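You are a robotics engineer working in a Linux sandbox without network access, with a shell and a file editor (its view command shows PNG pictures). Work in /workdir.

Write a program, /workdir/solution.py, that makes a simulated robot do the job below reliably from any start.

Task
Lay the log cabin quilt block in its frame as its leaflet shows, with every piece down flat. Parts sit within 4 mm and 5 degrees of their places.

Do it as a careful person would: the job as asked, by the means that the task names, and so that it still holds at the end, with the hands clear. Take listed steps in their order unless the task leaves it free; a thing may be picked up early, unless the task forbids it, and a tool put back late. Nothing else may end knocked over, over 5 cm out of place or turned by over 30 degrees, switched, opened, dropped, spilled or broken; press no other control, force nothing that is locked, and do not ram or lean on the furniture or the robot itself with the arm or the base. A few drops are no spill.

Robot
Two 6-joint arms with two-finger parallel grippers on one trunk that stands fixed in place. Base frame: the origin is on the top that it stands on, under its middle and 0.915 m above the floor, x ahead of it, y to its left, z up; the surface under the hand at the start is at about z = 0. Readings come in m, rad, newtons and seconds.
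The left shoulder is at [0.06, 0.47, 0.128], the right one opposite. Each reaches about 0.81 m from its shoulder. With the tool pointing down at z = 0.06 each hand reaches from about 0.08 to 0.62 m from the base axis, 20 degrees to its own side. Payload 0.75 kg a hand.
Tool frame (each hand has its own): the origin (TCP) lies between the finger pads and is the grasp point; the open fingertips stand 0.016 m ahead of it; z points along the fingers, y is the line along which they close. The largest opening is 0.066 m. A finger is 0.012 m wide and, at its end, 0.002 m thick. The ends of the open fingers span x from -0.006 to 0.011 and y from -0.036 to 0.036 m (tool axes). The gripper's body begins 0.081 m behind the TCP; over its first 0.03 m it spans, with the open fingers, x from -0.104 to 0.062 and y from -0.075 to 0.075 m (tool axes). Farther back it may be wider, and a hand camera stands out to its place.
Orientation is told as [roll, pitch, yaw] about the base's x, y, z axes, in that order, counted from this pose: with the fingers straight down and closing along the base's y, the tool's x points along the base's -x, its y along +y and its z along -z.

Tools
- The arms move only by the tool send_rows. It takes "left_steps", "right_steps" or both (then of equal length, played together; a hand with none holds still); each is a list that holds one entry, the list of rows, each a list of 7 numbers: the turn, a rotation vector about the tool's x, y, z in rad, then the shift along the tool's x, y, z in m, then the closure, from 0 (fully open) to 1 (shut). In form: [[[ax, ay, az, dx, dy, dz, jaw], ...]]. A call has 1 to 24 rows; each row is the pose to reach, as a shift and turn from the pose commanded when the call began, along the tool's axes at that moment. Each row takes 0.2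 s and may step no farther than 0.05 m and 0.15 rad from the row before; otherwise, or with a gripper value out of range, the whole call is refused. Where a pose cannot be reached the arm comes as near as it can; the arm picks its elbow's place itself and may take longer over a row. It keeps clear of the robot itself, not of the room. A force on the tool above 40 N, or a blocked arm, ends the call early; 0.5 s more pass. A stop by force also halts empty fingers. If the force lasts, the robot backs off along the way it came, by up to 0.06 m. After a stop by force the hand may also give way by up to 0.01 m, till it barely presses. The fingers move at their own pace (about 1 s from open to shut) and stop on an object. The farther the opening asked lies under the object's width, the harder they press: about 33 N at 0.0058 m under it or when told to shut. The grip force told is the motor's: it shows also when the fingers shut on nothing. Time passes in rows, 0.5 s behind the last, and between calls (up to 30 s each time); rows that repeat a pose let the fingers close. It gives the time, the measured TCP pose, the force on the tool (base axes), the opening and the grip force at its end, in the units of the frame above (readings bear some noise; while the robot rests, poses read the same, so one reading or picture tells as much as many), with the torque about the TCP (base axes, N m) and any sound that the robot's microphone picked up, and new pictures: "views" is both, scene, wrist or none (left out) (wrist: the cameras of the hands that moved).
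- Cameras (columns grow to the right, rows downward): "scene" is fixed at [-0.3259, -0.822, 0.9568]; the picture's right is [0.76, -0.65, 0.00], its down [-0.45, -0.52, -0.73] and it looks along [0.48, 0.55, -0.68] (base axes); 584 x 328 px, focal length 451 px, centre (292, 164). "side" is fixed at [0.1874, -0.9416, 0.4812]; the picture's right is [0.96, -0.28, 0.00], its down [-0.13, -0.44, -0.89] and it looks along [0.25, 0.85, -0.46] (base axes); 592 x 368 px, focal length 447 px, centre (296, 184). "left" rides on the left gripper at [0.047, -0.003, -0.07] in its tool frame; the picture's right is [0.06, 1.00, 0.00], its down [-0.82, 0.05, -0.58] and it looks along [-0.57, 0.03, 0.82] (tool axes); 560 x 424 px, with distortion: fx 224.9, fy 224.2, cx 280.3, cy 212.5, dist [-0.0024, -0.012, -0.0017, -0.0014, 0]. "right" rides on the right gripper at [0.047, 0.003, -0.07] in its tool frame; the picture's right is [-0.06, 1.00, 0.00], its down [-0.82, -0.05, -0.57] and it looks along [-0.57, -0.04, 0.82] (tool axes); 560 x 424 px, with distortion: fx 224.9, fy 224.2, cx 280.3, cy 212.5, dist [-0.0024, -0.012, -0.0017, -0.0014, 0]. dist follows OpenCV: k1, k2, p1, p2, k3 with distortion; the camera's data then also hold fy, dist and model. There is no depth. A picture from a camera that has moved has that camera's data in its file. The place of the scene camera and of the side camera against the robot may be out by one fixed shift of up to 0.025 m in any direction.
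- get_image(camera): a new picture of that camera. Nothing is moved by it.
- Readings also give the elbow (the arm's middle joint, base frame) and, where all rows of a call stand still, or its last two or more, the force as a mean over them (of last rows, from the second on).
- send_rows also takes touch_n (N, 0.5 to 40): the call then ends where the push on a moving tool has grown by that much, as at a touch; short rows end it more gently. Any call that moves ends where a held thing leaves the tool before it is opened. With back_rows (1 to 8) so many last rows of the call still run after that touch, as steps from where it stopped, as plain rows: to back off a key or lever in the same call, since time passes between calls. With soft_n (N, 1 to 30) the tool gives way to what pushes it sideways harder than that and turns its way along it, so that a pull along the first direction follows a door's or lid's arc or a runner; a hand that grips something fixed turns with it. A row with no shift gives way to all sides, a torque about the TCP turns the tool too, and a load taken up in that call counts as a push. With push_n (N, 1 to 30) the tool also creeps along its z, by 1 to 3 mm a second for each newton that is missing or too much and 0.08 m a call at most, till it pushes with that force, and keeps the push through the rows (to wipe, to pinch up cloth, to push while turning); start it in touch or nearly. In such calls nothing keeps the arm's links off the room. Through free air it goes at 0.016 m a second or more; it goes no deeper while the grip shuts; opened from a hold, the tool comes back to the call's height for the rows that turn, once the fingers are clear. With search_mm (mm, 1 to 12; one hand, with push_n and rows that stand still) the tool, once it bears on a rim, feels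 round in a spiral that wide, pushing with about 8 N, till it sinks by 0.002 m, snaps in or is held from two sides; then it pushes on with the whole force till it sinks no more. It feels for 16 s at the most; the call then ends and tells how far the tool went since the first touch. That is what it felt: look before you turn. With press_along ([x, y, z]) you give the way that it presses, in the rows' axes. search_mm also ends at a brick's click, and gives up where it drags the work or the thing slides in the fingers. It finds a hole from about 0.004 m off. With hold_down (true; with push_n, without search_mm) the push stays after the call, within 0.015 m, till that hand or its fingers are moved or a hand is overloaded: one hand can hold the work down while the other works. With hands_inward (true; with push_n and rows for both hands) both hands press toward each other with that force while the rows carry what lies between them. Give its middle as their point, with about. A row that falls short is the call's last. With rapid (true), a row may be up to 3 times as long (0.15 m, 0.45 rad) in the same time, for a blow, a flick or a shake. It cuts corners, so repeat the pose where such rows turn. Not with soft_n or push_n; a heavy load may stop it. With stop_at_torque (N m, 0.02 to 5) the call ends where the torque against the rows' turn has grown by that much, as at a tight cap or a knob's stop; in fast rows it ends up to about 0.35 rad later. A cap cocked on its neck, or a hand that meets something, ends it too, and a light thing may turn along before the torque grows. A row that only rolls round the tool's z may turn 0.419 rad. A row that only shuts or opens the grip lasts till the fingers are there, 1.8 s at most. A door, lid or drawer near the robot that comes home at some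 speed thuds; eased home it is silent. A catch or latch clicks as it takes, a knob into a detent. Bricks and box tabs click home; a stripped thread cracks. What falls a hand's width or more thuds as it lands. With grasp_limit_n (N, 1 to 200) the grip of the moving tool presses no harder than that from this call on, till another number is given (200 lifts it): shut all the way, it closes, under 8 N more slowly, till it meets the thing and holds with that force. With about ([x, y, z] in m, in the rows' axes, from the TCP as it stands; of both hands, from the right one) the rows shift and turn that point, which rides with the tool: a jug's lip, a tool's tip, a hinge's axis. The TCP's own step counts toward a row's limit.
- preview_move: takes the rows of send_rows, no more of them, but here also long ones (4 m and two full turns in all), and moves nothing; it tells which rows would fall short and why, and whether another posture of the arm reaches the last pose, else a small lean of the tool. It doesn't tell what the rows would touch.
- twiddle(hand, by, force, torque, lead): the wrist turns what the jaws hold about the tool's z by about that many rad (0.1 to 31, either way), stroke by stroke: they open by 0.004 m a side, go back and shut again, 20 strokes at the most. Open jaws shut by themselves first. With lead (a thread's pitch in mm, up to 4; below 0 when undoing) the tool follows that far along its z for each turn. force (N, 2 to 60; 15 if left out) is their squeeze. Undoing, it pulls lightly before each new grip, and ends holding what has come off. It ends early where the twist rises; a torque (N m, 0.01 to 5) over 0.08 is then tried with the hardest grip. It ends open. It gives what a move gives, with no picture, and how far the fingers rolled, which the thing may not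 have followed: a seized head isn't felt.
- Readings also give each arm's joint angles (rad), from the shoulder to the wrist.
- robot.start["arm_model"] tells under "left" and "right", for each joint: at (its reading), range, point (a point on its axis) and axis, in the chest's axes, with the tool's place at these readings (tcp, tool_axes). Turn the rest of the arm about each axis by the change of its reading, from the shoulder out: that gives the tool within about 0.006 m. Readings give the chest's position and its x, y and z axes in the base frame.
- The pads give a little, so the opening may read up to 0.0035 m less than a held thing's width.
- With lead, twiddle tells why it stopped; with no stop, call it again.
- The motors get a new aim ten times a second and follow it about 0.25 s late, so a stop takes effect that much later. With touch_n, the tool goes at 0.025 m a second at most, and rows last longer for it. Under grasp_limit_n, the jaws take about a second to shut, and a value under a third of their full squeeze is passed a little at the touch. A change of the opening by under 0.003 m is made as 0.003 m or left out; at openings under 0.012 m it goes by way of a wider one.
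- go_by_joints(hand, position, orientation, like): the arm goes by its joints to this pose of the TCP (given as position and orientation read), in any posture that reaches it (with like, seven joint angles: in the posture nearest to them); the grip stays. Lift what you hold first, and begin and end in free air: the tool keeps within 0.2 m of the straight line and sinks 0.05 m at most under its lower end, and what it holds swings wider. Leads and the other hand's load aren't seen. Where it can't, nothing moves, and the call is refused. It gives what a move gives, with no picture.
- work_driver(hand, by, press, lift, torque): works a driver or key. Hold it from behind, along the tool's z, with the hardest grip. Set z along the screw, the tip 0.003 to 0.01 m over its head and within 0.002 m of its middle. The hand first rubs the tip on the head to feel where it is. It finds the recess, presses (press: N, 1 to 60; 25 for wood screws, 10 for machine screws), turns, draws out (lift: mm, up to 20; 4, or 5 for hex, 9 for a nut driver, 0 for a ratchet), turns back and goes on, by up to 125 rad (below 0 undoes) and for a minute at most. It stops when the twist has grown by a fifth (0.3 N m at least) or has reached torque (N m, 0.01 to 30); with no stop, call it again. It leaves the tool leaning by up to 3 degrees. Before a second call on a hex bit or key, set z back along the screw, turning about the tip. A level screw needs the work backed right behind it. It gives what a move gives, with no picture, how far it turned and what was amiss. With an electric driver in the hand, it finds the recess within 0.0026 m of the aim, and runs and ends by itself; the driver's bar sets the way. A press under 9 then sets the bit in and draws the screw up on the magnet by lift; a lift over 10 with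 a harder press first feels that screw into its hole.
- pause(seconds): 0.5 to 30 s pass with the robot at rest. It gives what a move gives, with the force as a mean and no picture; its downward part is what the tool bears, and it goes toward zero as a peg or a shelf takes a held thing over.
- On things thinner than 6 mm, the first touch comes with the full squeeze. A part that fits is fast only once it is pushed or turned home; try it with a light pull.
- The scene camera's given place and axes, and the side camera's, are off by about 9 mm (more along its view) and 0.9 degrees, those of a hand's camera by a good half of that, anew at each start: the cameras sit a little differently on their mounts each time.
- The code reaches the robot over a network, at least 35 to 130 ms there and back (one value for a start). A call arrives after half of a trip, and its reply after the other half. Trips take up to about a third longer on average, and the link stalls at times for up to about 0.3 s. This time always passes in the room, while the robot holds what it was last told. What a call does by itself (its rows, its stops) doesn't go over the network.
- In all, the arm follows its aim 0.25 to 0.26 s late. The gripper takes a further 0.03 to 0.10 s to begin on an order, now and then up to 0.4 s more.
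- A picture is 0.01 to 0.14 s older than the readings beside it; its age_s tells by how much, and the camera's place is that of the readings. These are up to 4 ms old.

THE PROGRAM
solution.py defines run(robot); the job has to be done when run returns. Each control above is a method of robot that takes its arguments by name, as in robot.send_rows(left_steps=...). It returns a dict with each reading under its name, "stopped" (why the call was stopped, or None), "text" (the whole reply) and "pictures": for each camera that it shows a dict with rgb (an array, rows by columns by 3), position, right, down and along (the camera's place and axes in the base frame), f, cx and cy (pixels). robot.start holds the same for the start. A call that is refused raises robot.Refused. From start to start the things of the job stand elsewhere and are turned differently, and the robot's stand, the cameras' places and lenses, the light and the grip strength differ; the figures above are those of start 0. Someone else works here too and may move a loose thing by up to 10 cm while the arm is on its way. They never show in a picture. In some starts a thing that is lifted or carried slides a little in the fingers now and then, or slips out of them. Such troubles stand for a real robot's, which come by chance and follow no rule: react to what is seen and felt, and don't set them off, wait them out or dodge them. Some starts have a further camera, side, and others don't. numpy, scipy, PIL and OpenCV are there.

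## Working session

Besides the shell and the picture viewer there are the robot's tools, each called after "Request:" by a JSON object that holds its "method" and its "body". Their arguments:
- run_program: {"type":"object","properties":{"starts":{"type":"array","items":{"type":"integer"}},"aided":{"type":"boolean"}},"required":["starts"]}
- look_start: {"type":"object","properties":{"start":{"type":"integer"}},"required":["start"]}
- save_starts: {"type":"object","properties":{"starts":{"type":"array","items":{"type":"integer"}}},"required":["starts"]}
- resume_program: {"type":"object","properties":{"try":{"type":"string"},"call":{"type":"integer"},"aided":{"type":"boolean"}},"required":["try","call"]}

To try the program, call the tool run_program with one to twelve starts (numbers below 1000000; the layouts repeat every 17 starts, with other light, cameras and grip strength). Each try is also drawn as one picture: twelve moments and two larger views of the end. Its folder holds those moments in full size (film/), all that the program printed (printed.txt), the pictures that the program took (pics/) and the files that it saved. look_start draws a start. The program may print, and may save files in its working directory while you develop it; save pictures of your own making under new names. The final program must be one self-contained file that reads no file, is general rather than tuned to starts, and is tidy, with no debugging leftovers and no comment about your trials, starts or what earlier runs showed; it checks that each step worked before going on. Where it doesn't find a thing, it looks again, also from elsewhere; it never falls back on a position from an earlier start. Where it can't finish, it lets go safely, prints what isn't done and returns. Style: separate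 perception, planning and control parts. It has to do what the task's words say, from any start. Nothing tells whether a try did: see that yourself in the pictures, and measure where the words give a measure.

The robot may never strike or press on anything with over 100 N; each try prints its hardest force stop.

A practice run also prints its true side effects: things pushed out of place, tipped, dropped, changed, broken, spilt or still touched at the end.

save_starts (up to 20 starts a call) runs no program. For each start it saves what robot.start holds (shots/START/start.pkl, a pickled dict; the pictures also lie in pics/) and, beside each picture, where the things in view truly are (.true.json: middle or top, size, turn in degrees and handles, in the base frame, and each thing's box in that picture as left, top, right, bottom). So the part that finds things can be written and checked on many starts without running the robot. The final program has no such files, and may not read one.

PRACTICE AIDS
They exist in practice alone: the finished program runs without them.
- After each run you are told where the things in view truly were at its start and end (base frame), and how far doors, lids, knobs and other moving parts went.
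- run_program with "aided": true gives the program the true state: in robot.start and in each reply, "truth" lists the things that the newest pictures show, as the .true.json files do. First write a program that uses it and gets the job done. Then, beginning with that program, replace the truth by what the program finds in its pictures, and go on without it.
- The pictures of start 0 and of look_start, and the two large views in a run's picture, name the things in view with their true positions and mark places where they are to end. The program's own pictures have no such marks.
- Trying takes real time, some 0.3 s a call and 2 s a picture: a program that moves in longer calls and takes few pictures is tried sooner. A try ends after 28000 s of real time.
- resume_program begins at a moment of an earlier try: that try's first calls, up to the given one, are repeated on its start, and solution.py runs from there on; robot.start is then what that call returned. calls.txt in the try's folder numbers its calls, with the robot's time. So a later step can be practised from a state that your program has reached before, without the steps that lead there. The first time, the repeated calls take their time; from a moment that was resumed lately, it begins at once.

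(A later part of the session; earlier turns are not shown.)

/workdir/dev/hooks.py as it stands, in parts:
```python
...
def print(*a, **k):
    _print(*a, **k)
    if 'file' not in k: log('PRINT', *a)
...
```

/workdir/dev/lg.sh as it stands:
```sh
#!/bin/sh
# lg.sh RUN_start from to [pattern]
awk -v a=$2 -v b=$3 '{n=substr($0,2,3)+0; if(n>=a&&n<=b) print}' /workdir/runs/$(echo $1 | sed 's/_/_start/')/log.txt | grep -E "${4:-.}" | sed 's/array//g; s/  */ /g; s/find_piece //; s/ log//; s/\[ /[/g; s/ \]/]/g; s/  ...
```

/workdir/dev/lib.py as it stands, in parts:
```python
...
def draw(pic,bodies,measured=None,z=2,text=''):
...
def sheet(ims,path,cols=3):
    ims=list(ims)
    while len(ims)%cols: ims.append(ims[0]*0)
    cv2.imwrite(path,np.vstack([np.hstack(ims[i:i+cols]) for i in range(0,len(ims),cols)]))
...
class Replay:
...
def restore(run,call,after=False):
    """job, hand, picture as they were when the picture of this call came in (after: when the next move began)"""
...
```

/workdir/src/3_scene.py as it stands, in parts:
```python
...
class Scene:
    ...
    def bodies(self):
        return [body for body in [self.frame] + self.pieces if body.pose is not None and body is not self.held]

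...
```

Request:
{"method": "run_program", "body": {"starts": [39,40,41,42,43,44,45,46,47,48,49,50]}}

```text
start 39: the program ran to its end; ended at 664 s after 384 calls; force stops 0; side effects: none; picture: runs/026_start39/film.png
truly, at the start (base frame, m): quilt block frame middle [0.27, -0.075, 0.012], turned -89.0 degrees; long blue log middle [0.237, 0.292, 0.013], turned 3.0 degrees; short blue log middle [0.234, 0.111, 0.013], turned 3.0 degrees; long pink log middle [0.253, 0.173, 0.013], turned 3.0 degrees; short pink log middle [0.28, 0.234, 0.013], turned 3.0 degrees; long purple log middle [0.387, -0.445, 0.017], turned 1.0 degrees; short purple log middle [0.286, -0.267, 0.017], turned 1.0 degrees; long yellow log middle [0.394, -0.324, 0.017], turned 1.0 degrees; short yellow log middle [0.276, -0.387, 0.017], turned 1.0 degrees; long green log middle [0.408, -0.384, 0.021], turned 1.0 degrees; short green log middle [0.263, -0.328, 0.021], turned 1.0 degrees; long cream log middle [0.417, -0.264, 0.021], turned 1.0 degrees; short cream log middle [0.148, 0.227, 0.021], turned 3.0 degrees; red hearth square middle [0.254, -0.448, 0.025], turned 1.0 degrees; short log tray middle [0.341, -0.359, 0.007], turned -89.0 degrees; long log tray middle [0.242, 0.199, 0.007], turned -87.0 degrees
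truly, at the end (base frame, m): quilt block frame middle [0.271, -0.074, 0.012], turned -89.0 degrees; long blue log middle [0.269, 0.015, 0.024], turned 1.0 degrees; short blue log middle [0.183, -0.088, 0.024], turned 91.0 degrees; long pink log middle [0.284, -0.162, 0.024], turned 1.0 degrees; short pink log middle [0.359, -0.071, 0.024], turned 91.0 degrees; long purple log middle [0.271, -0.01, 0.028], turned 1.0 degrees; short purple log middle [0.207, -0.087, 0.028], turned 91.0 degrees; long yellow log middle [0.282, -0.137, 0.028], turned 1.0 degrees; short yellow log middle [0.334, -0.073, 0.028], turned 91.0 degrees; long green log middle [0.27, -0.038, 0.032], turned 1.0 degrees; short green log middle [0.232, -0.088, 0.032], turned 91.0 degrees; long cream log middle [0.284, -0.112, 0.032], turned 1.0 degrees; short cream log middle [0.31, -0.074, 0.032], turned 91.0 degrees; red hearth square middle [0.271, -0.075, 0.036], turned 1.0 degrees; long log tray middle [0.242, 0.199, 0.007], turned -87.0 degrees; short log tray middle [0.341, -0.359, 0.007], turned -89.0 degrees
truly, parts that move: second island drawer slides from 0 (shut) to 400 (open) mm: 0 at the start, 0 to 0 on the way, 0 at the end
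The quilt block is laid.

start 40: the program ran to its end; ended at 660 s after 378 calls; force stops 0; side effects: none; picture: runs/026_start40/film.png
truly, at the start (base frame, m): quilt block frame middle [0.262, -0.09, 0.012], turned 10.0 degrees; long blue log middle [0.275, 0.294, 0.013], turned 1.0 degrees; short blue log middle [0.266, 0.114, 0.013], turned 1.0 degrees; long pink log middle [0.287, 0.174, 0.013], turned 1.0 degrees; short pink log middle [0.316, 0.234, 0.013], turned 1.0 degrees; long purple log middle [0.405, -0.491, 0.017], turned 10.0 degrees; short purple log middle [0.278, -0.331, 0.017], turned 10.0 degrees; long yellow log middle [0.393, -0.372, 0.017], turned 10.0 degrees; short yellow log middle [0.287, -0.452, 0.017], turned 10.0 degrees; long green log middle [0.417, -0.428, 0.021], turned 10.0 degrees; short green log middle [0.264, -0.395, 0.021], turned 10.0 degrees; long cream log middle [0.407, -0.308, 0.021], turned 10.0 degrees; short cream log middle [0.184, 0.232, 0.021], turned 1.0 degrees; red hearth square middle [0.274, -0.515, 0.025], turned 10.0 degrees; sugar packet middle [0.52, 0.031, 0.01], turned -98.0 degrees; cocoa packet middle [0.511, -0.034, 0.01], turned -98.0 degrees
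truly, at the end (base frame, m): quilt block frame middle [0.262, -0.09, 0.012], turned 10.0 degrees; long blue log middle [0.247, -0.003, 0.024], turned 10.0 degrees; short blue log middle [0.178, -0.117, 0.024], turned 100.0 degrees; long pink log middle [0.29, -0.175, 0.024], turned 10.0 degrees; short pink log middle [0.349, -0.073, 0.024], turned 100.0 degrees; long purple log middle [0.252, -0.027, 0.028], turned 10.0 degrees; short purple log middle [0.202, -0.114, 0.028], turned 100.0 degrees; long yellow log middle [0.286, -0.151, 0.028], turned 10.0 degrees; short yellow log middle [0.325, -0.079, 0.028], turned 100.0 degrees; long green log middle [0.255, -0.052, 0.032], turned 10.0 degrees; short green log middle [0.226, -0.11, 0.032], turned 100.0 degrees; long cream log middle [0.281, -0.127, 0.032], turned 10.0 degrees; short cream log middle [0.301, -0.084, 0.032], turned 100.0 degrees; red hearth square middle [0.265, -0.089, 0.036], turned 10.0 degrees; long log tray middle [0.276, 0.201, 0.007], turned -89.0 degrees; short log tray middle [0.347, -0.413, 0.007], turned -80.0 degrees
truly, parts that move: first island drawer slides from 0 (shut) to 400 (open) mm: 0 at the start, 0 to 0 on the way, 0 at the end; second island drawer slides from 0 (shut) to 400 (open) mm: 0 at the start, 0 to 0 on the way, 0 at the end
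The quilt block is laid.

start 41: the program ran to its end; ended at 749 s after 403 calls; force stops 0; side effects: none; picture: runs/026_start41/film.png
truly, at the start (base frame, m): quilt block frame middle [0.246, -0.075, 0.012], turned -92.0 degrees; long blue log middle [0.279, 0.321, 0.013], turned -5.0 degrees; short blue log middle [0.252, 0.142, 0.013], turned -5.0 degrees; long pink log middle [0.279, 0.2, 0.013], turned -5.0 degrees; short pink log middle [0.314, 0.258, 0.013], turned -5.0 degrees; long purple log middle [0.357, -0.482, 0.017], turned -12.0 degrees; short purple log middle [0.3, -0.286, 0.017], turned -12.0 degrees; long yellow log middle [0.391, -0.366, 0.017], turned -12.0 degrees; short yellow log middle [0.263, -0.401, 0.017], turned -12.0 degrees; long green log middle [0.392, -0.428, 0.021], turned -12.0 degrees; short green log middle [0.263, -0.34, 0.021], turned -12.0 degrees; long cream log middle [0.428, -0.313, 0.021], turned -12.0 degrees; short cream log middle [0.182, 0.268, 0.021], turned -5.0 degrees; red hearth square middle [0.227, -0.455, 0.025], turned -12.0 degrees; sugar packet middle [0.52, 0.031, 0.01], turned -98.0 degrees; cocoa packet middle [0.511, -0.034, 0.01], turned -98.0 degrees
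truly, at the end (base frame, m): quilt block frame middle [0.246, -0.075, 0.012], turned -92.0 degrees; long blue log middle [0.25, 0.014, 0.024], turned -2.0 degrees; short blue log middle [0.157, -0.083, 0.024], turned 88.0 degrees; long pink log middle [0.255, -0.163, 0.024], turned -2.0 degrees; short pink log middle [0.334, -0.077, 0.024], turned 88.0 degrees; long purple log middle [0.248, -0.011, 0.028], turned -2.0 degrees; short purple log middle [0.182, -0.085, 0.028], turned 88.0 degrees; long yellow log middle [0.254, -0.139, 0.028], turned -2.0 degrees; short yellow log middle [0.309, -0.077, 0.028], turned 88.0 degrees; long green log middle [0.248, -0.036, 0.032], turned -2.0 degrees; short green log middle [0.206, -0.086, 0.032], turned 88.0 degrees; long cream log middle [0.256, -0.114, 0.032], turned -2.0 degrees; short cream log middle [0.285, -0.077, 0.032], turned 88.0 degrees; red hearth square middle [0.245, -0.075, 0.036], turned -2.0 degrees; long log tray middle [0.271, 0.228, 0.007], turned -95.0 degrees; short log tray middle [0.333, -0.388, 0.007], turned -102.0 degrees
truly, parts that move: first island drawer slides from 0 (shut) to 400 (open) mm: 0 at the start, 0 to 0 on the way, 0 at the end; second island drawer slides from 0 (shut) to 400 (open) mm: 0 at the start, 0 to 0 on the way, 0 at the end
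Mishap: the right arm stopped: stopped in row 9 (right hand): the held thing left the tool; the commanded pose is now the measured one.
The quilt block is laid.

start 42: the program ran to its end; ended at 680 s after 384 calls; force stops 0; side effects: none; picture: runs/026_start42/film.png
truly, at the start (base frame, m): quilt block frame middle [0.24, -0.078, 0.012], turned -94.0 degrees; long blue log middle [0.28, 0.31, 0.013], turned 1.0 degrees; short blue log middle [0.272, 0.129, 0.013], turned 1.0 degrees; long pink log middle [0.293, 0.19, 0.013], turned 1.0 degrees; short pink log middle [0.322, 0.251, 0.013], turned 1.0 degrees; long purple log middle [0.394, -0.46, 0.017], turned 18.0 degrees; short purple log middle [0.247, -0.319, 0.017], turned 18.0 degrees; long yellow log middle [0.366, -0.343, 0.017], turned 18.0 degrees; short yellow log middle [0.272, -0.437, 0.017], turned 18.0 degrees; long green log middle [0.397, -0.396, 0.021], turned 18.0 degrees; short green log middle [0.242, -0.384, 0.021], turned 18.0 degrees; long cream log middle [0.371, -0.278, 0.021], turned 18.0 degrees; short cream log middle [0.19, 0.248, 0.021], turned 1.0 degrees; red hearth square middle [0.268, -0.502, 0.025], turned 18.0 degrees; sugar packet middle [0.52, 0.031, 0.01], turned -98.0 degrees; cocoa packet middle [0.511, -0.034, 0.01], turned -98.0 degrees
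truly, at the end (base frame, m): quilt block frame middle [0.24, -0.078, 0.012], turned -94.0 degrees; long blue log middle [0.246, 0.01, 0.024], turned -4.0 degrees; short blue log middle [0.151, -0.082, 0.024], turned 86.0 degrees; long pink log middle [0.246, -0.167, 0.024], turned -4.0 degrees; short pink log middle [0.328, -0.085, 0.024], turned 86.0 degrees; long purple log middle [0.246, -0.014, 0.028], turned -4.0 degrees; short purple log middle [0.175, -0.086, 0.028], turned 86.0 degrees; long yellow log middle [0.247, -0.142, 0.028], turned -4.0 degrees; short yellow log middle [0.303, -0.083, 0.028], turned 86.0 degrees; long green log middle [0.242, -0.039, 0.032], turned -4.0 degrees; short green log middle [0.2, -0.088, 0.032], turned 86.0 degrees; long cream log middle [0.248, -0.118, 0.032], turned -4.0 degrees; short cream log middle [0.279, -0.082, 0.032], turned 86.0 degrees; red hearth square middle [0.239, -0.079, 0.036], turned -4.0 degrees; long log tray middle [0.282, 0.217, 0.007], turned -89.0 degrees; short log tray middle [0.326, -0.391, 0.007], turned -72.0 degrees
Mishap: the long pink log is not where it was.
The quilt block is laid.

start 43: the program ran to its end; ended at 193 s after 80 calls; force stops 0; side effects: none; picture: runs/026_start43/film.png
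truly, at the start (base frame, m): quilt block frame middle [0.243, -0.129, 0.012], turned 7.0 degrees; long blue log middle [0.246, 0.292, 0.013], turned 1.0 degrees; short blue log middle [0.237, 0.112, 0.013], turned 1.0 degrees; long pink log middle [0.258, 0.172, 0.013], turned 1.0 degrees; short pink log middle [0.287, 0.233, 0.013], turned 1.0 degrees; long purple log middle [0.356, -0.507, 0.017], turned 3.0 degrees; short purple log middle [0.252, -0.332, 0.017], turned 3.0 degrees; long yellow log middle [0.361, -0.387, 0.017], turned 3.0 degrees; short yellow log middle [0.245, -0.452, 0.017], turned 3.0 degrees; long green log middle [0.377, -0.446, 0.021], turned 3.0 degrees; short green log middle [0.23, -0.393, 0.021], turned 3.0 degrees; long cream log middle [0.383, -0.326, 0.021], turned 3.0 degrees; short cream log middle [0.155, 0.23, 0.021], turned 1.0 degrees; red hearth square middle [0.224, -0.513, 0.025], turned 3.0 degrees; short log tray middle [0.31, -0.422, 0.007], turned -87.0 degrees; long log tray middle [0.248, 0.199, 0.007], turned -89.0 degrees
truly, at the end (base frame, m): quilt block frame middle [0.243, -0.129, 0.012], turned 7.0 degrees; long blue log middle [0.245, 0.292, 0.013], turned 1.0 degrees; short blue log middle [0.238, 0.108, 0.013], turned 2.0 degrees; long pink log middle [0.258, 0.172, 0.013], turned 1.0 degrees; short pink log middle [0.287, 0.232, 0.013], turned 1.0 degrees; long purple log middle [0.356, -0.507, 0.017], turned 3.0 degrees; short purple log middle [0.252, -0.332, 0.017], turned 3.0 degrees; long yellow log middle [0.361, -0.387, 0.017], turned 3.0 degrees; short yellow log middle [0.245, -0.452, 0.017], turned 3.0 degrees; long green log middle [0.377, -0.446, 0.021], turned 3.0 degrees; short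 green log middle [0.23, -0.393, 0.021], turned 3.0 degrees; long cream log middle [0.383, -0.326, 0.021], turned 3.0 degrees; short cream log middle [0.155, 0.23, 0.021], turned 1.0 degrees; red hearth square middle [0.224, -0.513, 0.025], turned 3.0 degrees; long log tray middle [0.248, 0.199, 0.007], turned -89.0 degrees; short log tray middle [0.31, -0.422, 0.007], turned -87.0 degrees
Mishap: the left arm stopped: stopped in row 10 (left hand): the held thing left the tool; the commanded pose is now the measured one.
Mishap: the long blue log is not in the fingers.
Mishap: the left arm stopped: out of reach.
Mishap: the left arm stopped: out of reach.
Mishap: the left arm stopped: out of reach.
Mishap: the left arm stopped: out of reach.
Mishap: the left arm stopped: out of reach.
Mishap: the left arm stopped: out of reach.
Not done, as the left arm stopped: out of reach.  Not laid: long blue log, short blue log, long pink log, short pink log, long purple log, short purple log, long yellow log, short yellow log, long green log, short green log, long cream log, short cream log, red hearth square.

start 44: the program ran to its end; ended at 210 s after 112 calls; force stops 0; side effects: none; picture: runs/026_start44/film.png
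truly, at the start (base frame, m): quilt block frame middle [0.219, -0.059, 0.012], turned -179.0 degrees; long blue log middle [0.26, 0.327, 0.013], turned -8.0 degrees; short blue log middle [0.223, 0.15, 0.013], turned -8.0 degrees; long pink log middle [0.253, 0.206, 0.013], turned -8.0 degrees; short pink log middle [0.292, 0.262, 0.013], turned -8.0 degrees; long purple log middle [0.378, -0.422, 0.017], turned 1.0 degrees; short purple log middle [0.28, -0.243, 0.017], turned 1.0 degrees; long yellow log middle [0.387, -0.302, 0.017], turned 1.0 degrees; short yellow log middle [0.268, -0.363, 0.017], turned 1.0 degrees; long green log middle [0.4, -0.362, 0.021], turned 1.0 degrees; short green log middle [0.256, -0.303, 0.021], turned 1.0 degrees; long cream log middle [0.411, -0.242, 0.021], turned 1.0 degrees; short cream log middle [0.161, 0.28, 0.021], turned -8.0 degrees; red hearth square middle [0.245, -0.424, 0.025], turned 1.0 degrees; short log tray middle [0.334, -0.336, 0.007], turned -89.0 degrees; sugar packet middle [0.52, 0.081, 0.01], turned -98.0 degrees
truly, at the end (base frame, m): quilt block frame middle [0.219, -0.059, 0.012], turned -179.0 degrees; long blue log middle [0.219, 0.029, 0.024], turned 1.0 degrees; short blue log middle [0.218, 0.03, 0.039], turned 1.0 degrees; long pink log middle [0.253, 0.206, 0.013], turned -8.0 degrees; short pink log middle [0.292, 0.262, 0.013], turned -8.0 degrees; long purple log middle [0.378, -0.422, 0.017], turned 1.0 degrees; short purple log middle [0.28, -0.243, 0.017], turned 1.0 degrees; long yellow log middle [0.387, -0.302, 0.017], turned 1.0 degrees; short yellow log middle [0.268, -0.363, 0.017], turned 1.0 degrees; long green log middle [0.4, -0.362, 0.021], turned 1.0 degrees; short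 green log middle [0.256, -0.303, 0.021], turned 1.0 degrees; long cream log middle [0.411, -0.242, 0.021], turned 1.0 degrees; short cream log middle [0.161, 0.28, 0.021], turned -8.0 degrees; red hearth square middle [0.245, -0.424, 0.025], turned 1.0 degrees; long log tray middle [0.247, 0.234, 0.007], turned -98.0 degrees; short log tray middle [0.334, -0.336, 0.007], turned -89.0 degrees
truly, parts that move: first island drawer slides from 0 (shut) to 400 (open) mm: 0 at the start, 0 to 0 on the way, 0 at the end; second island drawer slides from 0 (shut) to 400 (open) mm: 0 at the start, 0 to 0 on the way, 0 at the end
Mishap: the long blue log is not where it was.
Mishap: the right arm stopped: stopped in row 1 (right hand): the held thing left the tool; the commanded pose is now the measured one.
Not done, as the short blue log is not to be found.  Not laid: short blue log, long pink log, short pink log, long purple log, short purple log, long yellow log, short yellow log, long green log, short green log, long cream log, short cream log, red hearth square.

start 45: the program ran to its end; ended at 728 s after 383 calls; force stops 0; side effects: none; picture: runs/026_start45/film.png
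truly, at the start (base frame, m): quilt block frame middle [0.226, -0.076, 0.012], turned -93.0 degrees; long blue log middle [0.252, 0.3, 0.013], turned -5.0 degrees; short blue log middle [0.223, 0.122, 0.013], turned -5.0 degrees; long pink log middle [0.251, 0.18, 0.013], turned -5.0 degrees; short pink log middle [0.286, 0.237, 0.013], turned -5.0 degrees; long purple log middle [0.393, -0.462, 0.017], turned 23.0 degrees; short purple log middle [0.235, -0.333, 0.017], turned 23.0 degrees; long yellow log middle [0.356, -0.347, 0.017], turned 23.0 degrees; short yellow log middle [0.269, -0.449, 0.017], turned 23.0 degrees; long green log middle [0.391, -0.398, 0.021], turned 23.0 degrees; short green log middle [0.235, -0.398, 0.021], turned 23.0 degrees; long cream log middle [0.355, -0.282, 0.021], turned 23.0 degrees; short cream log middle [0.155, 0.249, 0.021], turned -5.0 degrees; red hearth square middle [0.271, -0.514, 0.025], turned 23.0 degrees; short log tray middle [0.32, -0.398, 0.007], turned -67.0 degrees; sugar packet middle [0.52, 0.031, 0.01], turned -98.0 degrees
truly, at the end (base frame, m): quilt block frame middle [0.226, -0.076, 0.012], turned -93.0 degrees; long blue log middle [0.231, 0.012, 0.024], turned -3.0 degrees; short blue log middle [0.137, -0.083, 0.024], turned 87.0 degrees; long pink log middle [0.234, -0.165, 0.024], turned -3.0 degrees; short pink log middle [0.314, -0.08, 0.024], turned 87.0 degrees; long purple log middle [0.23, -0.013, 0.028], turned -3.0 degrees; short purple log middle [0.161, -0.085, 0.028], turned 87.0 degrees; long yellow log middle [0.233, -0.14, 0.028], turned -3.0 degrees; short yellow log middle [0.289, -0.079, 0.028], turned 87.0 degrees; long green log middle [0.229, -0.037, 0.032], turned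 -3.0 degrees; short green log middle [0.186, -0.087, 0.032], turned 87.0 degrees; long cream log middle [0.237, -0.116, 0.032], turned -3.0 degrees; short cream log middle [0.265, -0.079, 0.032], turned 87.0 degrees; red hearth square middle [0.224, -0.078, 0.036], turned -2.0 degrees; long log tray middle [0.243, 0.208, 0.007], turned -95.0 degrees; short log tray middle [0.32, -0.398, 0.007], turned -67.0 degrees
Mishap: the long pink log is not where it was.
The quilt block is laid.

start 46: the program ran to its end; ended at 692 s after 385 calls; force stops 0; side effects: none; picture: runs/026_start46/film.png
truly, at the start (base frame, m): quilt block frame middle [0.283, -0.09, 0.012], turned -101.0 degrees; long blue log middle [0.291, 0.309, 0.013], turned -8.0 degrees; short blue log middle [0.255, 0.132, 0.013], turned -8.0 degrees; long pink log middle [0.285, 0.189, 0.013], turned -8.0 degrees; short pink log middle [0.323, 0.244, 0.013], turned -8.0 degrees; long purple log middle [0.349, -0.489, 0.017], turned -1.0 degrees; short purple log middle [0.256, -0.307, 0.017], turned -1.0 degrees; long yellow log middle [0.361, -0.369, 0.017], turned -1.0 degrees; short yellow log middle [0.241, -0.427, 0.017], turned -1.0 degrees; long green log middle [0.373, -0.429, 0.021], turned -1.0 degrees; short green log middle [0.23, -0.367, 0.021], turned -1.0 degrees; long cream log middle [0.387, -0.309, 0.021], turned -1.0 degrees; short cream log middle [0.192, 0.262, 0.021], turned -8.0 degrees; red hearth square middle [0.216, -0.487, 0.025], turned -1.0 degrees; sugar packet middle [0.52, 0.031, 0.01], turned -98.0 degrees; cocoa packet middle [0.511, -0.034, 0.01], turned -98.0 degrees
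truly, at the end (base frame, m): quilt block frame middle [0.283, -0.088, 0.012], turned -101.0 degrees; long blue log middle [0.299, -0.002, 0.024], turned -11.0 degrees; short blue log middle [0.194, -0.083, 0.024], turned 79.0 degrees; long pink log middle [0.279, -0.178, 0.024], turned -11.0 degrees; short pink log middle [0.37, -0.106, 0.024], turned 79.0 degrees; long purple log middle [0.295, -0.026, 0.028], turned -11.0 degrees; short purple log middle [0.218, -0.088, 0.028], turned 79.0 degrees; long yellow log middle [0.282, -0.153, 0.028], turned -11.0 degrees; short yellow log middle [0.346, -0.1, 0.028], turned 79.0 degrees; long green log middle [0.291, -0.05, 0.032], turned -11.0 degrees; short green log middle [0.242, -0.093, 0.032], turned 79.0 degrees; long cream log middle [0.287, -0.129, 0.032], turned -11.0 degrees; short cream log middle [0.321, -0.097, 0.032], turned 79.0 degrees; red hearth square middle [0.283, -0.089, 0.036], turned -13.0 degrees; short log tray middle [0.307, -0.401, 0.007], turned -91.0 degrees; long log tray middle [0.279, 0.217, 0.007], turned -98.0 degrees
truly, parts that move: first island drawer slides from 0 (shut) to 400 (open) mm: 0 at the start, 0 to 0 on the way, 0 at the end; second island drawer slides from 0 (shut) to 400 (open) mm: 0 at the start, 0 to 0 on the way, 0 at the end
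The quilt block is laid.

start 47: the program ran to its end; ended at 666 s after 385 calls; force stops 0; side effects: none; picture: runs/026_start47/film.png
truly, at the start (base frame, m): quilt block frame middle [0.294, -0.08, 0.012], turned -92.0 degrees; long blue log middle [0.26, 0.294, 0.013], turned 7.0 degrees; short blue log middle [0.269, 0.114, 0.013], turned 7.0 degrees; long pink log middle [0.284, 0.176, 0.013], turned 7.0 degrees; short pink log middle [0.307, 0.239, 0.013], turned 7.0 degrees; long purple log middle [0.345, -0.452, 0.017], turned 1.0 degrees; short purple log middle [0.244, -0.274, 0.017], turned 1.0 degrees; long yellow log middle [0.352, -0.332, 0.017], turned 1.0 degrees; short yellow log middle [0.234, -0.395, 0.017], turned 1.0 degrees; long green log middle [0.366, -0.391, 0.021], turned 1.0 degrees; short green log middle [0.221, -0.335, 0.021], turned 1.0 degrees; long cream log middle [0.375, -0.271, 0.021], turned 1.0 degrees; short cream log middle [0.176, 0.224, 0.021], turned 7.0 degrees; red hearth square middle [0.212, -0.455, 0.025], turned 1.0 degrees; sugar packet middle [0.52, 0.031, 0.01], turned -98.0 degrees; cocoa packet middle [0.511, -0.034, 0.01], turned -98.0 degrees
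truly, at the end (base frame, m): quilt block frame middle [0.294, -0.079, 0.012], turned -92.0 degrees; long blue log middle [0.297, 0.009, 0.024], turned -2.0 degrees; short blue log middle [0.205, -0.09, 0.024], turned 88.0 degrees; long pink log middle [0.302, -0.168, 0.024], turned -2.0 degrees; short pink log middle [0.382, -0.081, 0.024], turned 88.0 degrees; long purple log middle [0.296, -0.016, 0.028], turned -2.0 degrees; short purple log middle [0.23, -0.089, 0.028], turned 88.0 degrees; long yellow log middle [0.303, -0.143, 0.028], turned -2.0 degrees; short yellow log middle [0.357, -0.081, 0.028], turned 88.0 degrees; long green log middle [0.295, -0.04, 0.032], turned -2.0 degrees; short green log middle [0.254, -0.091, 0.032], turned 88.0 degrees; long cream log middle [0.304, -0.119, 0.032], turned -1.0 degrees; short cream log middle [0.333, -0.08, 0.032], turned 88.0 degrees; red hearth square middle [0.293, -0.079, 0.036], turned -1.0 degrees; short log tray middle [0.3, -0.366, 0.007], turned -89.0 degrees; long log tray middle [0.271, 0.202, 0.007], turned -83.0 degrees
truly, parts that move: first island drawer slides from 0 (shut) to 400 (open) mm: 0 at the start, 0 to 0 on the way, 0 at the end; second island drawer slides from 0 (shut) to 400 (open) mm: 0 at the start, 0 to 0 on the way, 0 at the end
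The quilt block is laid.

start 48: the program ran to its end; ended at 681 s after 389 calls; force stops 0; side effects: none; picture: runs/026_start48/film.png
truly, at the start (base frame, m): quilt block frame middle [0.247, -0.1, 0.012], turned 169.0 degrees; long blue log middle [0.255, 0.301, 0.013], turned -11.0 degrees; short blue log middle [0.21, 0.127, 0.013], turned -11.0 degrees; long pink log middle [0.243, 0.182, 0.013], turned -11.0 degrees; short pink log middle [0.283, 0.235, 0.013], turned -11.0 degrees; long purple log middle [0.382, -0.486, 0.017], turned 7.0 degrees; short purple log middle [0.265, -0.319, 0.017], turned 7.0 degrees; long yellow log middle [0.377, -0.365, 0.017], turned 7.0 degrees; short yellow log middle [0.266, -0.439, 0.017], turned 7.0 degrees; long green log middle [0.397, -0.423, 0.021], turned 7.0 degrees; short green log middle [0.247, -0.381, 0.021], turned 7.0 degrees; long cream log middle [0.395, -0.303, 0.021], turned 7.0 degrees; short cream log middle [0.154, 0.26, 0.021], turned -11.0 degrees; red hearth square middle [0.25, -0.502, 0.025], turned 7.0 degrees; long log tray middle [0.238, 0.21, 0.007], turned -101.0 degrees; cocoa packet middle [0.511, -0.034, 0.01], turned -98.0 degrees
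truly, at the end (base frame, m): quilt block frame middle [0.247, -0.1, 0.012], turned 169.0 degrees; long blue log middle [0.264, -0.013, 0.024], turned -11.0 degrees; short blue log middle [0.159, -0.095, 0.024], turned 79.0 degrees; long pink log middle [0.243, -0.189, 0.024], turned -11.0 degrees; short pink log middle [0.334, -0.116, 0.024], turned 79.0 degrees; long purple log middle [0.26, -0.037, 0.028], turned -11.0 degrees; short purple log middle [0.182, -0.1, 0.028], turned 79.0 degrees; long yellow log middle [0.247, -0.165, 0.028], turned -11.0 degrees; short yellow log middle [0.31, -0.112, 0.028], turned 79.0 degrees; long green log middle [0.255, -0.062, 0.032], turned -11.0 degrees; short green log middle [0.206, -0.105, 0.032], turned 79.0 degrees; long cream log middle [0.251, -0.141, 0.032], turned -11.0 degrees; short cream log middle [0.286, -0.109, 0.032], turned 79.0 degrees; red hearth square middle [0.246, -0.098, 0.036], turned -11.0 degrees; long log tray middle [0.238, 0.21, 0.007], turned -101.0 degrees; short log tray middle [0.329, -0.405, 0.007], turned -83.0 degrees
truly, parts that move: first island drawer slides from 0 (shut) to 400 (open) mm: 0 at the start, 0 to 0 on the way, 0 at the end; second island drawer slides from 0 (shut) to 400 (open) mm: 0 at the start, 0 to 0 on the way, 0 at the end
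The quilt block is laid.

start 49: the program ran to its end; ended at 699 s after 380 calls; force stops 0; side effects: none; picture: runs/026_start49/film.png
truly, at the start (base frame, m): quilt block frame middle [0.244, -0.08, 0.012], turned -86.0 degrees; long blue log middle [0.241, 0.316, 0.013], turned 2.0 degrees; short blue log middle [0.235, 0.135, 0.013], turned 2.0 degrees; long pink log middle [0.255, 0.196, 0.013], turned 2.0 degrees; short pink log middle [0.283, 0.257, 0.013], turned 2.0 degrees; long purple log middle [0.394, -0.442, 0.017], turned 1.0 degrees; short purple log middle [0.296, -0.262, 0.017], turned 1.0 degrees; long yellow log middle [0.402, -0.321, 0.017], turned 1.0 degrees; short yellow log middle [0.284, -0.383, 0.017], turned 1.0 degrees; long green log middle [0.416, -0.381, 0.021], turned 1.0 degrees; short green log middle [0.271, -0.323, 0.021], turned 1.0 degrees; long cream log middle [0.427, -0.261, 0.021], turned 1.0 degrees; short cream log middle [0.151, 0.252, 0.021], turned 2.0 degrees; red hearth square middle [0.261, -0.443, 0.025], turned 1.0 degrees; sugar packet middle [0.52, 0.031, 0.01], turned -98.0 degrees; mint tea packet middle [0.529, 0.1, 0.01], turned -98.0 degrees
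truly, at the end (base frame, m): quilt block frame middle [0.244, -0.079, 0.012], turned -86.0 degrees; long blue log middle [0.239, 0.009, 0.024], turned 4.0 degrees; short blue log middle [0.157, -0.097, 0.024], turned 94.0 degrees; long pink log middle [0.263, -0.166, 0.024], turned 4.0 degrees; short pink log middle [0.332, -0.072, 0.024], turned 94.0 degrees; long purple log middle [0.241, -0.015, 0.028], turned 4.0 degrees; short purple log middle [0.182, -0.095, 0.028], turned 94.0 degrees; long yellow log middle [0.26, -0.142, 0.028], turned 4.0 degrees; short yellow log middle [0.308, -0.074, 0.028], turned 94.0 degrees; long green log middle [0.243, -0.04, 0.032], turned 4.0 degrees; short green log middle [0.206, -0.094, 0.032], turned 94.0 degrees; long cream log middle [0.26, -0.117, 0.032], turned 4.0 degrees; short cream log middle [0.283, -0.077, 0.032], turned 94.0 degrees; red hearth square middle [0.244, -0.08, 0.036], turned 4.0 degrees; long log tray middle [0.244, 0.223, 0.007], turned -88.0 degrees; short log tray middle [0.35, -0.355, 0.007], turned -89.0 degrees
truly, parts that move: first island drawer slides from 0 (shut) to 400 (open) mm: 0 at the start, 0 to 0 on the way, 0 at the end; second island drawer slides from 0 (shut) to 400 (open) mm: 0 at the start, 0 to 0 on the way, 0 at the end
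The quilt block is laid.

start 50: the program ran to its end; ended at 821 s after 440 calls; force stops 0; side effects: none; picture: runs/026_start50/film.png
truly, at the start (base frame, m): quilt block frame middle [0.217, -0.081, 0.012], turned -99.0 degrees; long blue log middle [0.232, 0.321, 0.013], turned 14.0 degrees; short blue log middle [0.264, 0.143, 0.013], turned 14.0 degrees; long pink log middle [0.271, 0.207, 0.013], turned 14.0 degrees; short pink log middle [0.286, 0.272, 0.013], turned 14.0 degrees; long purple log middle [0.385, -0.48, 0.017], turned 8.0 degrees; short purple log middle [0.264, -0.316, 0.017], turned 8.0 degrees; long yellow log middle [0.378, -0.359, 0.017], turned 8.0 degrees; short yellow log middle [0.269, -0.436, 0.017], turned 8.0 degrees; long green log middle [0.399, -0.417, 0.021], turned 8.0 degrees; short green log middle [0.248, -0.379, 0.021], turned 8.0 degrees; long cream log middle [0.394, -0.296, 0.021], turned 8.0 degrees; short cream log middle [0.157, 0.241, 0.021], turned 14.0 degrees; red hearth square middle [0.254, -0.499, 0.025], turned 8.0 degrees; long log tray middle [0.255, 0.231, 0.007], turned -76.0 degrees; sugar packet middle [0.52, 0.031, 0.01], turned -98.0 degrees
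truly, at the end (base frame, m): quilt block frame middle [0.217, -0.081, 0.012], turned -99.0 degrees; long blue log middle [0.232, 0.006, 0.024], turned -9.0 degrees; short blue log middle [0.128, -0.078, 0.024], turned 81.0 degrees; long pink log middle [0.216, -0.17, 0.024], turned -9.0 degrees; short pink log middle [0.304, -0.095, 0.024], turned 81.0 degrees; long purple log middle [0.228, -0.018, 0.028], turned -9.0 degrees; short purple log middle [0.152, -0.083, 0.028], turned 81.0 degrees; long yellow log middle [0.217, -0.146, 0.028], turned -9.0 degrees; short yellow log middle [0.28, -0.092, 0.028], turned 81.0 degrees; long green log middle [0.223, -0.042, 0.032], turned -9.0 degrees; short green log middle [0.176, -0.088, 0.032], turned 80.0 degrees; long cream log middle [0.221, -0.122, 0.032], turned -10.0 degrees; short cream log middle [0.256, -0.088, 0.032], turned 81.0 degrees; red hearth square middle [0.217, -0.083, 0.036], turned -10.0 degrees; long log tray middle [0.255, 0.231, 0.007], turned -76.0 degrees; short log tray middle [0.33, -0.4, 0.007], turned -82.0 degrees
truly, parts that move: first island drawer slides from 0 (shut) to 400 (open) mm: 0 at the start, 0 to 0 on the way, 0 at the end; second island drawer slides from 0 (shut) to 400 (open) mm: 0 at the start, 0 to 0 on the way, 0 at the end
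Mishap: the long pink log is not where it was.
Mishap: the right arm stopped: stopped in row 7 (right hand): the held thing left the tool; the commanded pose is now the measured one.
Mishap: the right arm stopped: stopped in row 9 (right hand): the held thing left the tool; the commanded pose is now the measured one.
The quilt block is laid.
```

```bash
cd /workdir && export OMP_NUM_THREADS=1; (python3 dev/snap.py 026_start43 >/dev/null 2>&1 &  python3 dev/snap.py 026_start44 >/dev/null 2>&1; wait); W=190 dev/lg.sh 026_43 19 72 "" | head -70
```

```text
[19 35] find_on_tray e2 long blue True (([243.4, 287.8, 12.2]), ([0., 0., 1.5]), 0)
[19 35] find_on_tray e2 long pink True (([256.3, 168., 12.8]), ([0., 0., 1.3]), 0)
[19 35] find_on_tray e2 short pink True (([285., 228.6, 13.4]), ([0., 0., 1.3]), 0)
[19 35] find_on_tray e2 short cream True (([152.9, 225.4, 23.2]), ([0., 0., 1.2]), 0)
[19 35] PICK left long blue
[20 41] move l [168.7 285.9 88.] 1 miss [0.6 0.2 1.6 0.1 -0.2 0.1] calls 1 op 40.4
[21 41] follow long blue True L513 e0.96 c1.00 ends[0.88, 1.0] rel [0.7 -1.4 -1. 0. 0. 0.4] chi 0.5 at [242.6 288.7 13.] 1.1
[22 44] move l [242.6 288.7 46.5] 1 miss [-0.3 -0.1 -0.1 -0. -0.1 0.4] calls 1 op 40.4
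[23 44] print long blue top [0.97] [-0.6 -0.5 -0.4 0.2 -0.1 -0.1]
[24 46] move l [242. 288.1 27.1] 1 miss [0.7 -0.4 0.7 -0.1 -0.2 0.1] calls 1 op 40.4
[26 50] move l [242.2 288.3 84.9] 1 miss [-0.5 1. -1.7 0.2 0.2 -0.1] calls 1 op 23.4
[26 50] INSERT left long blue
[27 53] REPLY stopped in row 10 (left hand): the held thing left the tool; the commanded pose is now the measured one ['t: 53.3', "left joints allow a turn about the tool's z of: [4.363, -1.
[27 53] PRINT Mishap: the left arm stopped: stopped in row 10 (left hand): the held thing left the tool; the commanded pose is now the measured one.
[28 54] GIVE_UP_HOLD
[29 55] SEARCH long blue
[30 57] move l [160. 73.6 180.] 0 miss [-0.2 1.2 -1.5 0.4 -0.1 0.1] calls 1 op 65.6
[31 57] find_on_tray e2 short blue True (([233.1, 105.6, 12.5]), ([0., 0., 1.7]), 0)
[31 57] find_on_tray e2 long pink True (([253.4, 167.9, 13.6]), ([0., 0., 1.2]), 0)
[31 57] find_on_tray e2 short cream True (([149.9, 225.5, 21.1]), ([0., 0., 1.5]), 0)
[31 57] find_anyhow e0 long blue True (([215.3, 130.5, 14.1]), ([7.3, -3.9, 0.2]), 1)
[32 68] move l [140.5 130.2 88.] 0 miss [0.8 -0.5 -0.5 0.1 0. 0.2] calls 1 op 65.6
[33 68] find_on_tray e1 long blue False False
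[33 68] find_anyhow e1 long blue True (([213.5, 134.5, 15.1]), ([-2.8, 3.3, 1.7]), '', 'SIDE', 1)
[33 68] print long blue top [0.07, 0.22] None
[33 68] print long blue top [0.0, 0.16] None
[33 68] PICK left long blue
[34 79] move l [138.8 132.3 93.3] 2 miss [0.4 0.4 -0.4 0.1 0. -0.1] calls 1 op 30.6
[35 79] print long blue other [0.99] [-0.5 0.2 0.3 1.3 0.2 -0.1]
[35 79] print long blue top [0.06, 0.22] None
[35 79] print long blue top [-0.0, 0.16] None
[36 84] move l [215.3 135.9 53.6] 2 miss [-0.7 -0.2 0.5 0. -0. 0.] calls 1 op 30.6
[37 84] print long blue other [0.7, 0.74] [1.5 0.3 -1.5 0.4 0.5 -0.]
[37 84] print long blue top [0.11, 0.21] None
[37 84] print long blue top [0.03, 0.21] None
[43 99] move l [215.6 135.5 31.2] 2 miss [1.2 -3.3 6.1 -1.1 -0.4 0.1] calls 5 op 21.5
[44 100] PRINT Mishap: the long blue is not in the fingers.
[44 100] GIVE_UP_HOLD
[45 101] SEARCH long blue
[46 103] move l [184.5 130.4 180.] 0 miss [0.9 0.3 -0.6 0.2 -0.1 -0.] calls 1 op 66.0
[47 103] find_on_tray e2 short blue True (([234.3, 105.9, 12.]), ([0., 0., 1.6]), 0)
[47 103] find_on_tray e2 short pink True (([282.9, 228., 14.3]), ([0., 0., 1.4]), 0)
[47 103] find_anyhow e0 long blue True (([217.2, 134.9, 12.4]), ([-4.9, 0.1, 2.6]), 2)
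[48 114] move l [142.6 131.5 88.] 3 miss [0.5 1.7 -1.3 0.4 0.1 -0.1] calls 1 op 66.0
[49 114] find_on_tray e1 long blue True (([216.2, 135.9, 12.7]), ([0., 0., 2.6]), 2)
[49 114] print long blue top [0.02, 0.24] None
[49 114] print long blue top [0.02, 0.19] None
[49 114] find_anyhow e1 long blue True (([216.5, 136.1, 11.2]), ([1.2, -0.9, 2.5]), 2)
[49 114] print long blue top [0.01, 0.2] None
[49 114] print long blue top [0.05, 0.19] None
[49 114] PICK left long blue
[50 128] move l [141.8 132.8 88.] 3 miss [0.3 0.2 -1.5 0.3 -0.1 -0.2] calls 1 op 41.0
[51 128] print long blue other [0.99] [0.2 0.2 0.1 0.1 -0.1 0.]
[51 128] print long blue top [0.01, 0.22] None
[51 128] print long blue top [0.04, 0.2] None
[52 134] move l [149.8 132.6 43.7] 3 miss [0. 0.1 -1.8 0.3 -0. -0.] calls 1 op 41.0
[53 134] print long blue other [0.99] [-0.3 0. 0.9 -0.3 0.3 -0.]
[53 134] print long blue top [-0.01, 0.21] None
[53 134] print long blue top [0.04, 0.16] None
[59 146] move l [149.9 133.1 29.5] 3 miss [0.1 -0.3 1.2 -0.2 0. 0.2] calls 5 op 31.0
[61 150] move l [149.8 133.1 89.4] 3 miss [-0.9 0.6 0.1 0.3 0. -0.] calls 1 op 23.4
[61 150] TURN_OVER left long blue
[62 153] move l [175.7 292.2 88.6] 1 miss [1.1 0. -1. 0.4 -0.2 0.2] calls 1 op 23.4
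[63 153] held [0.35, 0.95] [65.6 0.1 -0.5 0.6 4.2 -0.2] SLID 4.7
[64 156] PRINT Mishap: the left arm stopped: out of reach.
[66 159] TURN_OVER left long blue
[67 162] PRINT Mishap: the left arm stopped: out of reach.
[68 164] TURN_OVER left long blue
[69 167] PRINT Mishap: the left arm stopped: out of reach.
[70 169] TURN_OVER left long blue
```

```bash
cd /workdir && W=170 dev/lg.sh 026_44 58 112 "" | head -70
```

```text
[58 100] move l [221.2 147.5 84.5] -8 miss [0.1 -0.1 -0.7 0.1 0.1 -0.2] calls 1 op 23.4
[58 100] HAND_ON left short blue
[59 103] move l [155.8 30.9 84.1] 0 miss [0.5 -1.1 -1. -0.1 0.1 0.] calls 1 op 23.4
[60 103] held [0.97] [-0.1 0.1 9.1 -0.2 -0. 0.1] 
[60 103] follow frame True L588 e0.96 c0.92 ends[1.0, 1.0] rel [0.2 0. -0.2 -0. -0. -0.] chi 0.6 at [216.3 -62. 0.] 0.5
[61 106] move l [215.6 31.1 72.9] 0 miss [0. 0.1 -1.5 0.1 -0.1 -0.1] calls 1 op 23.4
[62 106] held [0.97] [-0.1 0.1 9.1 -0.3 0. 0.2] 
[62 106] follow frame True L222 e0.86 c0.78 ends[0.5] rel [-0.1 -0. -0.1 0. 0.1 -0.1] chi 0.7 at [216.3 -61.9 0.] 0.5
[63 108] move l [215.5 31.2 53.4] 0 miss [0.1 0.6 -0.6 0.2 -0.1 -0.1] calls 1 op 23.4
[63 108] LET_GO
[64 109] MISFIT along 106.1 outward [-1.2 -175.7] up [15. 15.]
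[64 109] PICK right short blue
[65 114] move l [200. 220. 300.] 0 miss [-1.1 -1.8 0.2 -0.2 -0.1 0.2] calls 1 op 36.3
[66 118] move r [153.4 31.6 112.] 0 miss [0.5 -1.2 -0.2 -0.2 0.1 -0.] calls 1 op 41.0
[67 118] follow frame True L1479 e0.95 c0.79 ends[0.92, 1.0] rel [-7.8 0.2 -0.8 0.4 0.3 0.7] chi 2.4 at [220.3 -60.3 0.] 0.6
[67 118] print short blue top [0.98] [0.6 0.1 -1.1 0.1 -0. -0.]
[68 121] move r [220. 33.2 70.8] 1 miss [-1.7 -0.1 0.5 -0. -0. 0.1] calls 1 op 41.0
[69 121] follow frame True L644 e1.00 c0.74 ends[0.82, 0.81] rel [-0.3 -0.7 -0.1 -0.1 0. 0.] chi 1.1 at [222.3 -60.2 0.] 1.0
[69 121] print short blue top [0.96] [-0.8 0.3 0.5 -0.1 -0. -0.1]
[73 129] move r [220.6 33.7 52.2] 1 miss [0.1 -0. 0.8 0. -0.2 0.1] calls 4 op 41.0
[75 132] move r [220.4 33.7 84.9] 1 miss [-0.7 -2.1 -0.2 -0.3 0.1 -0.] calls 1 op 20.3
[75 132] INSERT right short blue
[76 133] REPLY stopped in row 1 (right hand): the held thing left the tool; the commanded pose is now the measured one ['t: 132.9', "right joints allow a turn about the t
[76 133] PRINT Mishap: the right arm stopped: stopped in row 1 (right hand): the held thing left the tool; the commanded pose is now the measured one.
[77 134] GIVE_UP_HOLD
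[78 136] SEARCH short blue
[79 138] move r [187.7 30.9 180.] 0 miss [-0.2 -0.6 -3.2 -0.4 0.1 -0.] calls 1 op 65.6
[80 138] find_anyhow e0 short blue False False
[81 144] move r [240. -370. 300.] 0 miss [-0.1 1. 0.9 -0. -0. 0.] calls 1 op 65.6
[82 144] find_anyhow e0 short blue False False
[83 151] move r [170. -50. 220.] 0 miss [0.8 -1.5 0.7 -0.2 0.1 -0.1] calls 1 op 65.6
[84 151] find_anyhow e0 short blue False False
[85 154] move r [280. -60. 220.] 0 miss [-0.2 -2.2 1.8 -0.2 0.2 -0.] calls 1 op 65.6
[86 154] find_anyhow e0 short blue False False
[87 159] move r [160. -220. 220.] 0 miss [-0.6 -0.4 1.1 -0. -0.1 -0.2] calls 1 op 65.6
[88 159] find_anyhow e0 short blue False False
[89 163] move r [290. -220. 220.] 0 miss [-0.1 -2.4 -0.8 -0.2 0.2 -0.2] calls 1 op 65.6
[90 163] find_anyhow e0 short blue False False
[91 167] move r [320. -400. 220.] 0 miss [0.9 0.2 2.6 -0.1 0. -0.] calls 1 op 65.6
[92 167] find_anyhow e0 short blue False False
[93 171] move r [190. -420. 220.] 0 miss [0.6 0.8 -0.1 0.1 -0.1 0.2] calls 1 op 65.6
[94 171] find_anyhow e0 short blue False False
[95 175] move r [240. -370. 300.] 0 miss [-2.3 0.1 -0.1 -0. 0.1 0.2] calls 1 op 65.6
[96 178] move l [187.7 30.9 180.] 0 miss [-1.3 -0.8 -0.7 -0.1 -0. 0.2] calls 1 op 65.9
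[97 178] find_anyhow e0 short blue False False
[98 183] move l [200. 220. 300.] 0 miss [-0.5 -2.6 -2.3 -0.3 -0. 0.1] calls 1 op 65.9
[99 183] find_on_tray e2 long pink True (([253.7, 206., 13.7]), ([0., 0., -7.7]), 0)
[99 183] find_anyhow e0 short blue False False
[100 188] move l [170. 50. 220.] 0 miss [0.5 -2.6 -1.4 -0.1 -0. 0.3] calls 1 op 65.9
[101 188] find_anyhow e0 short blue False False
[102 192] move l [280. 60. 220.] 0 miss [-0.9 -2. -0.4 -0. -0. 0.3] calls 1 op 65.9
[103 192] find_anyhow e0 short blue False False
[104 196] move l [160. 220. 220.] 0 miss [-2. -3. -0.7 -0.1 -0.1 0.3] calls 1 op 65.9
[105 196] find_anyhow e0 short blue False False
[106 200] move l [290. 220. 220.] 0 miss [-0.5 -2.2 -1.6 -0. 0. 0.2] calls 1 op 65.9
[107 200] find_anyhow e0 short blue False False
[108 204] move l [320. 400. 220.] 0 miss [-0.3 -1.9 -3.5 0.2 0.3 0.2] calls 1 op 65.9
[109 204] find_anyhow e0 short blue False False
[110 207] move l [190. 420. 220.] 0 miss [0. -2.4 -2. -0. 0.1 0.1] calls 1 op 65.9
[111 207] find_anyhow e0 short blue False False
[111 207] PRINT Not done, as the short blue is not to be found. Not laid: short blue log, long pink log, short pink log, long purple log, short purple log, long yellow lo
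[112 210] move l [200. 220. 300.] 0 miss [-0.8 0.3 -1.6 0.1 0.2 -0.] calls 1 op 65.9
[112 210] cpu 46
```

```bash
cd /workdir && export OMP_NUM_THREADS=1; W=190 dev/lg.sh 026_43 72 90 "" | head; python3 - <<'EOF'
exec(open('/workdir/dev/lib.py').read())
rb=Replay('026_start43')
for i in (63,66): print(rb.replies[i][1]['text'][:600]); 
ims=[]
for run,c in (('026_start43',31),('026_start43',33),('026_start43',47),('026_start43',53),('026_start44',80),('026_start44',97)):
    job,h,pic=restore(run,c); ims.append(draw(pic,job.scene.bodies(),z=1.15,text=f'{run} {c}'))
sheet(ims,'/workdir/v/o.jpg',3)
EOF
```

```text
[72 174] TURN_OVER left long blue
[73 177] PRINT Mishap: the left arm stopped: out of reach.
[74 179] TURN_OVER left long blue
[75 182] PRINT Mishap: the left arm stopped: out of reach.
[75 182] PRINT Not done, as the left arm stopped: out of reach. Not laid: long blue, short blue log, long pink log, short pink log, long purple log, short purple log, long yellow log, short 
[76 184] PUT_BACK
[77 187] move l [174.8 286.9 88.6] 1 miss [0.6 0.6 -1.9 0.1 -0.1 -0.1] calls 1 op 23.4
[78 189] move l [174.8 286.9 32.7] 1 miss [0.2 -0.3 -0.7 0.2 0.2 0.1] calls 1 op 23.4
[78 189] LET_GO
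[80 194] move l [200. 220. 300.] 0 miss [0.3 0.3 -3.5 0.5 0.2 0.1] calls 1 op 36.4
t: 155.6
left_position: [0.1776, 0.2978, 0.0772]
left_orientation: [-0.817, -0.042, -0.021]
left_force: [-0.6, 1.0, 3.8]
left_wrist_torque: [-0.04, 0.09, -0.11]
left_opening: 0.0234
left_finger_force: 30.4
left_joint angles: [0.229, -0.543, 0.0, 2.852, 1.07, 0.937, -0.531]
left_elbow: [-0.0411, 0.4931, 0.4158]
left hand out of reach, approached as far as the arm can: row 2 (row 2: the arm would meet the robot's body; short by 0.004 m and 0.0 rad)
right_position: [0.2455, -0.3647, 0.2995]
right_orientation: [0.07, 0.017, 0.01]
right_force: [-1.0, 1.4, 1.0]
right_wrist_torque: [-0.01, 0.02, -0.0
t: 162.2
left_position: [0.1756, 0.2997, 0.0815]
left_orientation: [-0.73, -0.08, 0.026]
left_force: [-0.5, -1.2, 2.5]
left_wrist_torque: [0.08, -0.09, 0.05]
left_opening: 0.0234
left_finger_force: 30.0
left_joint angles: [0.361, -0.674, 0.0, 2.845, 0.934, 0.833, -0.251]
left_elbow: [-0.0711, 0.5198, 0.4]
left hand out of reach, approached as far as the arm can: row 13 (row 13: the arm would meet the robot's body; short by 0.002 m and 0.087 rad)
right_position: [0.2455, -0.3647, 0.2995]
right_orientation: [0.07, 0.017, 0.01]
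right_force: [-0.5, -0.3, -0.5]
right_wrist_torque: [0.03, -0.04, -0.
```

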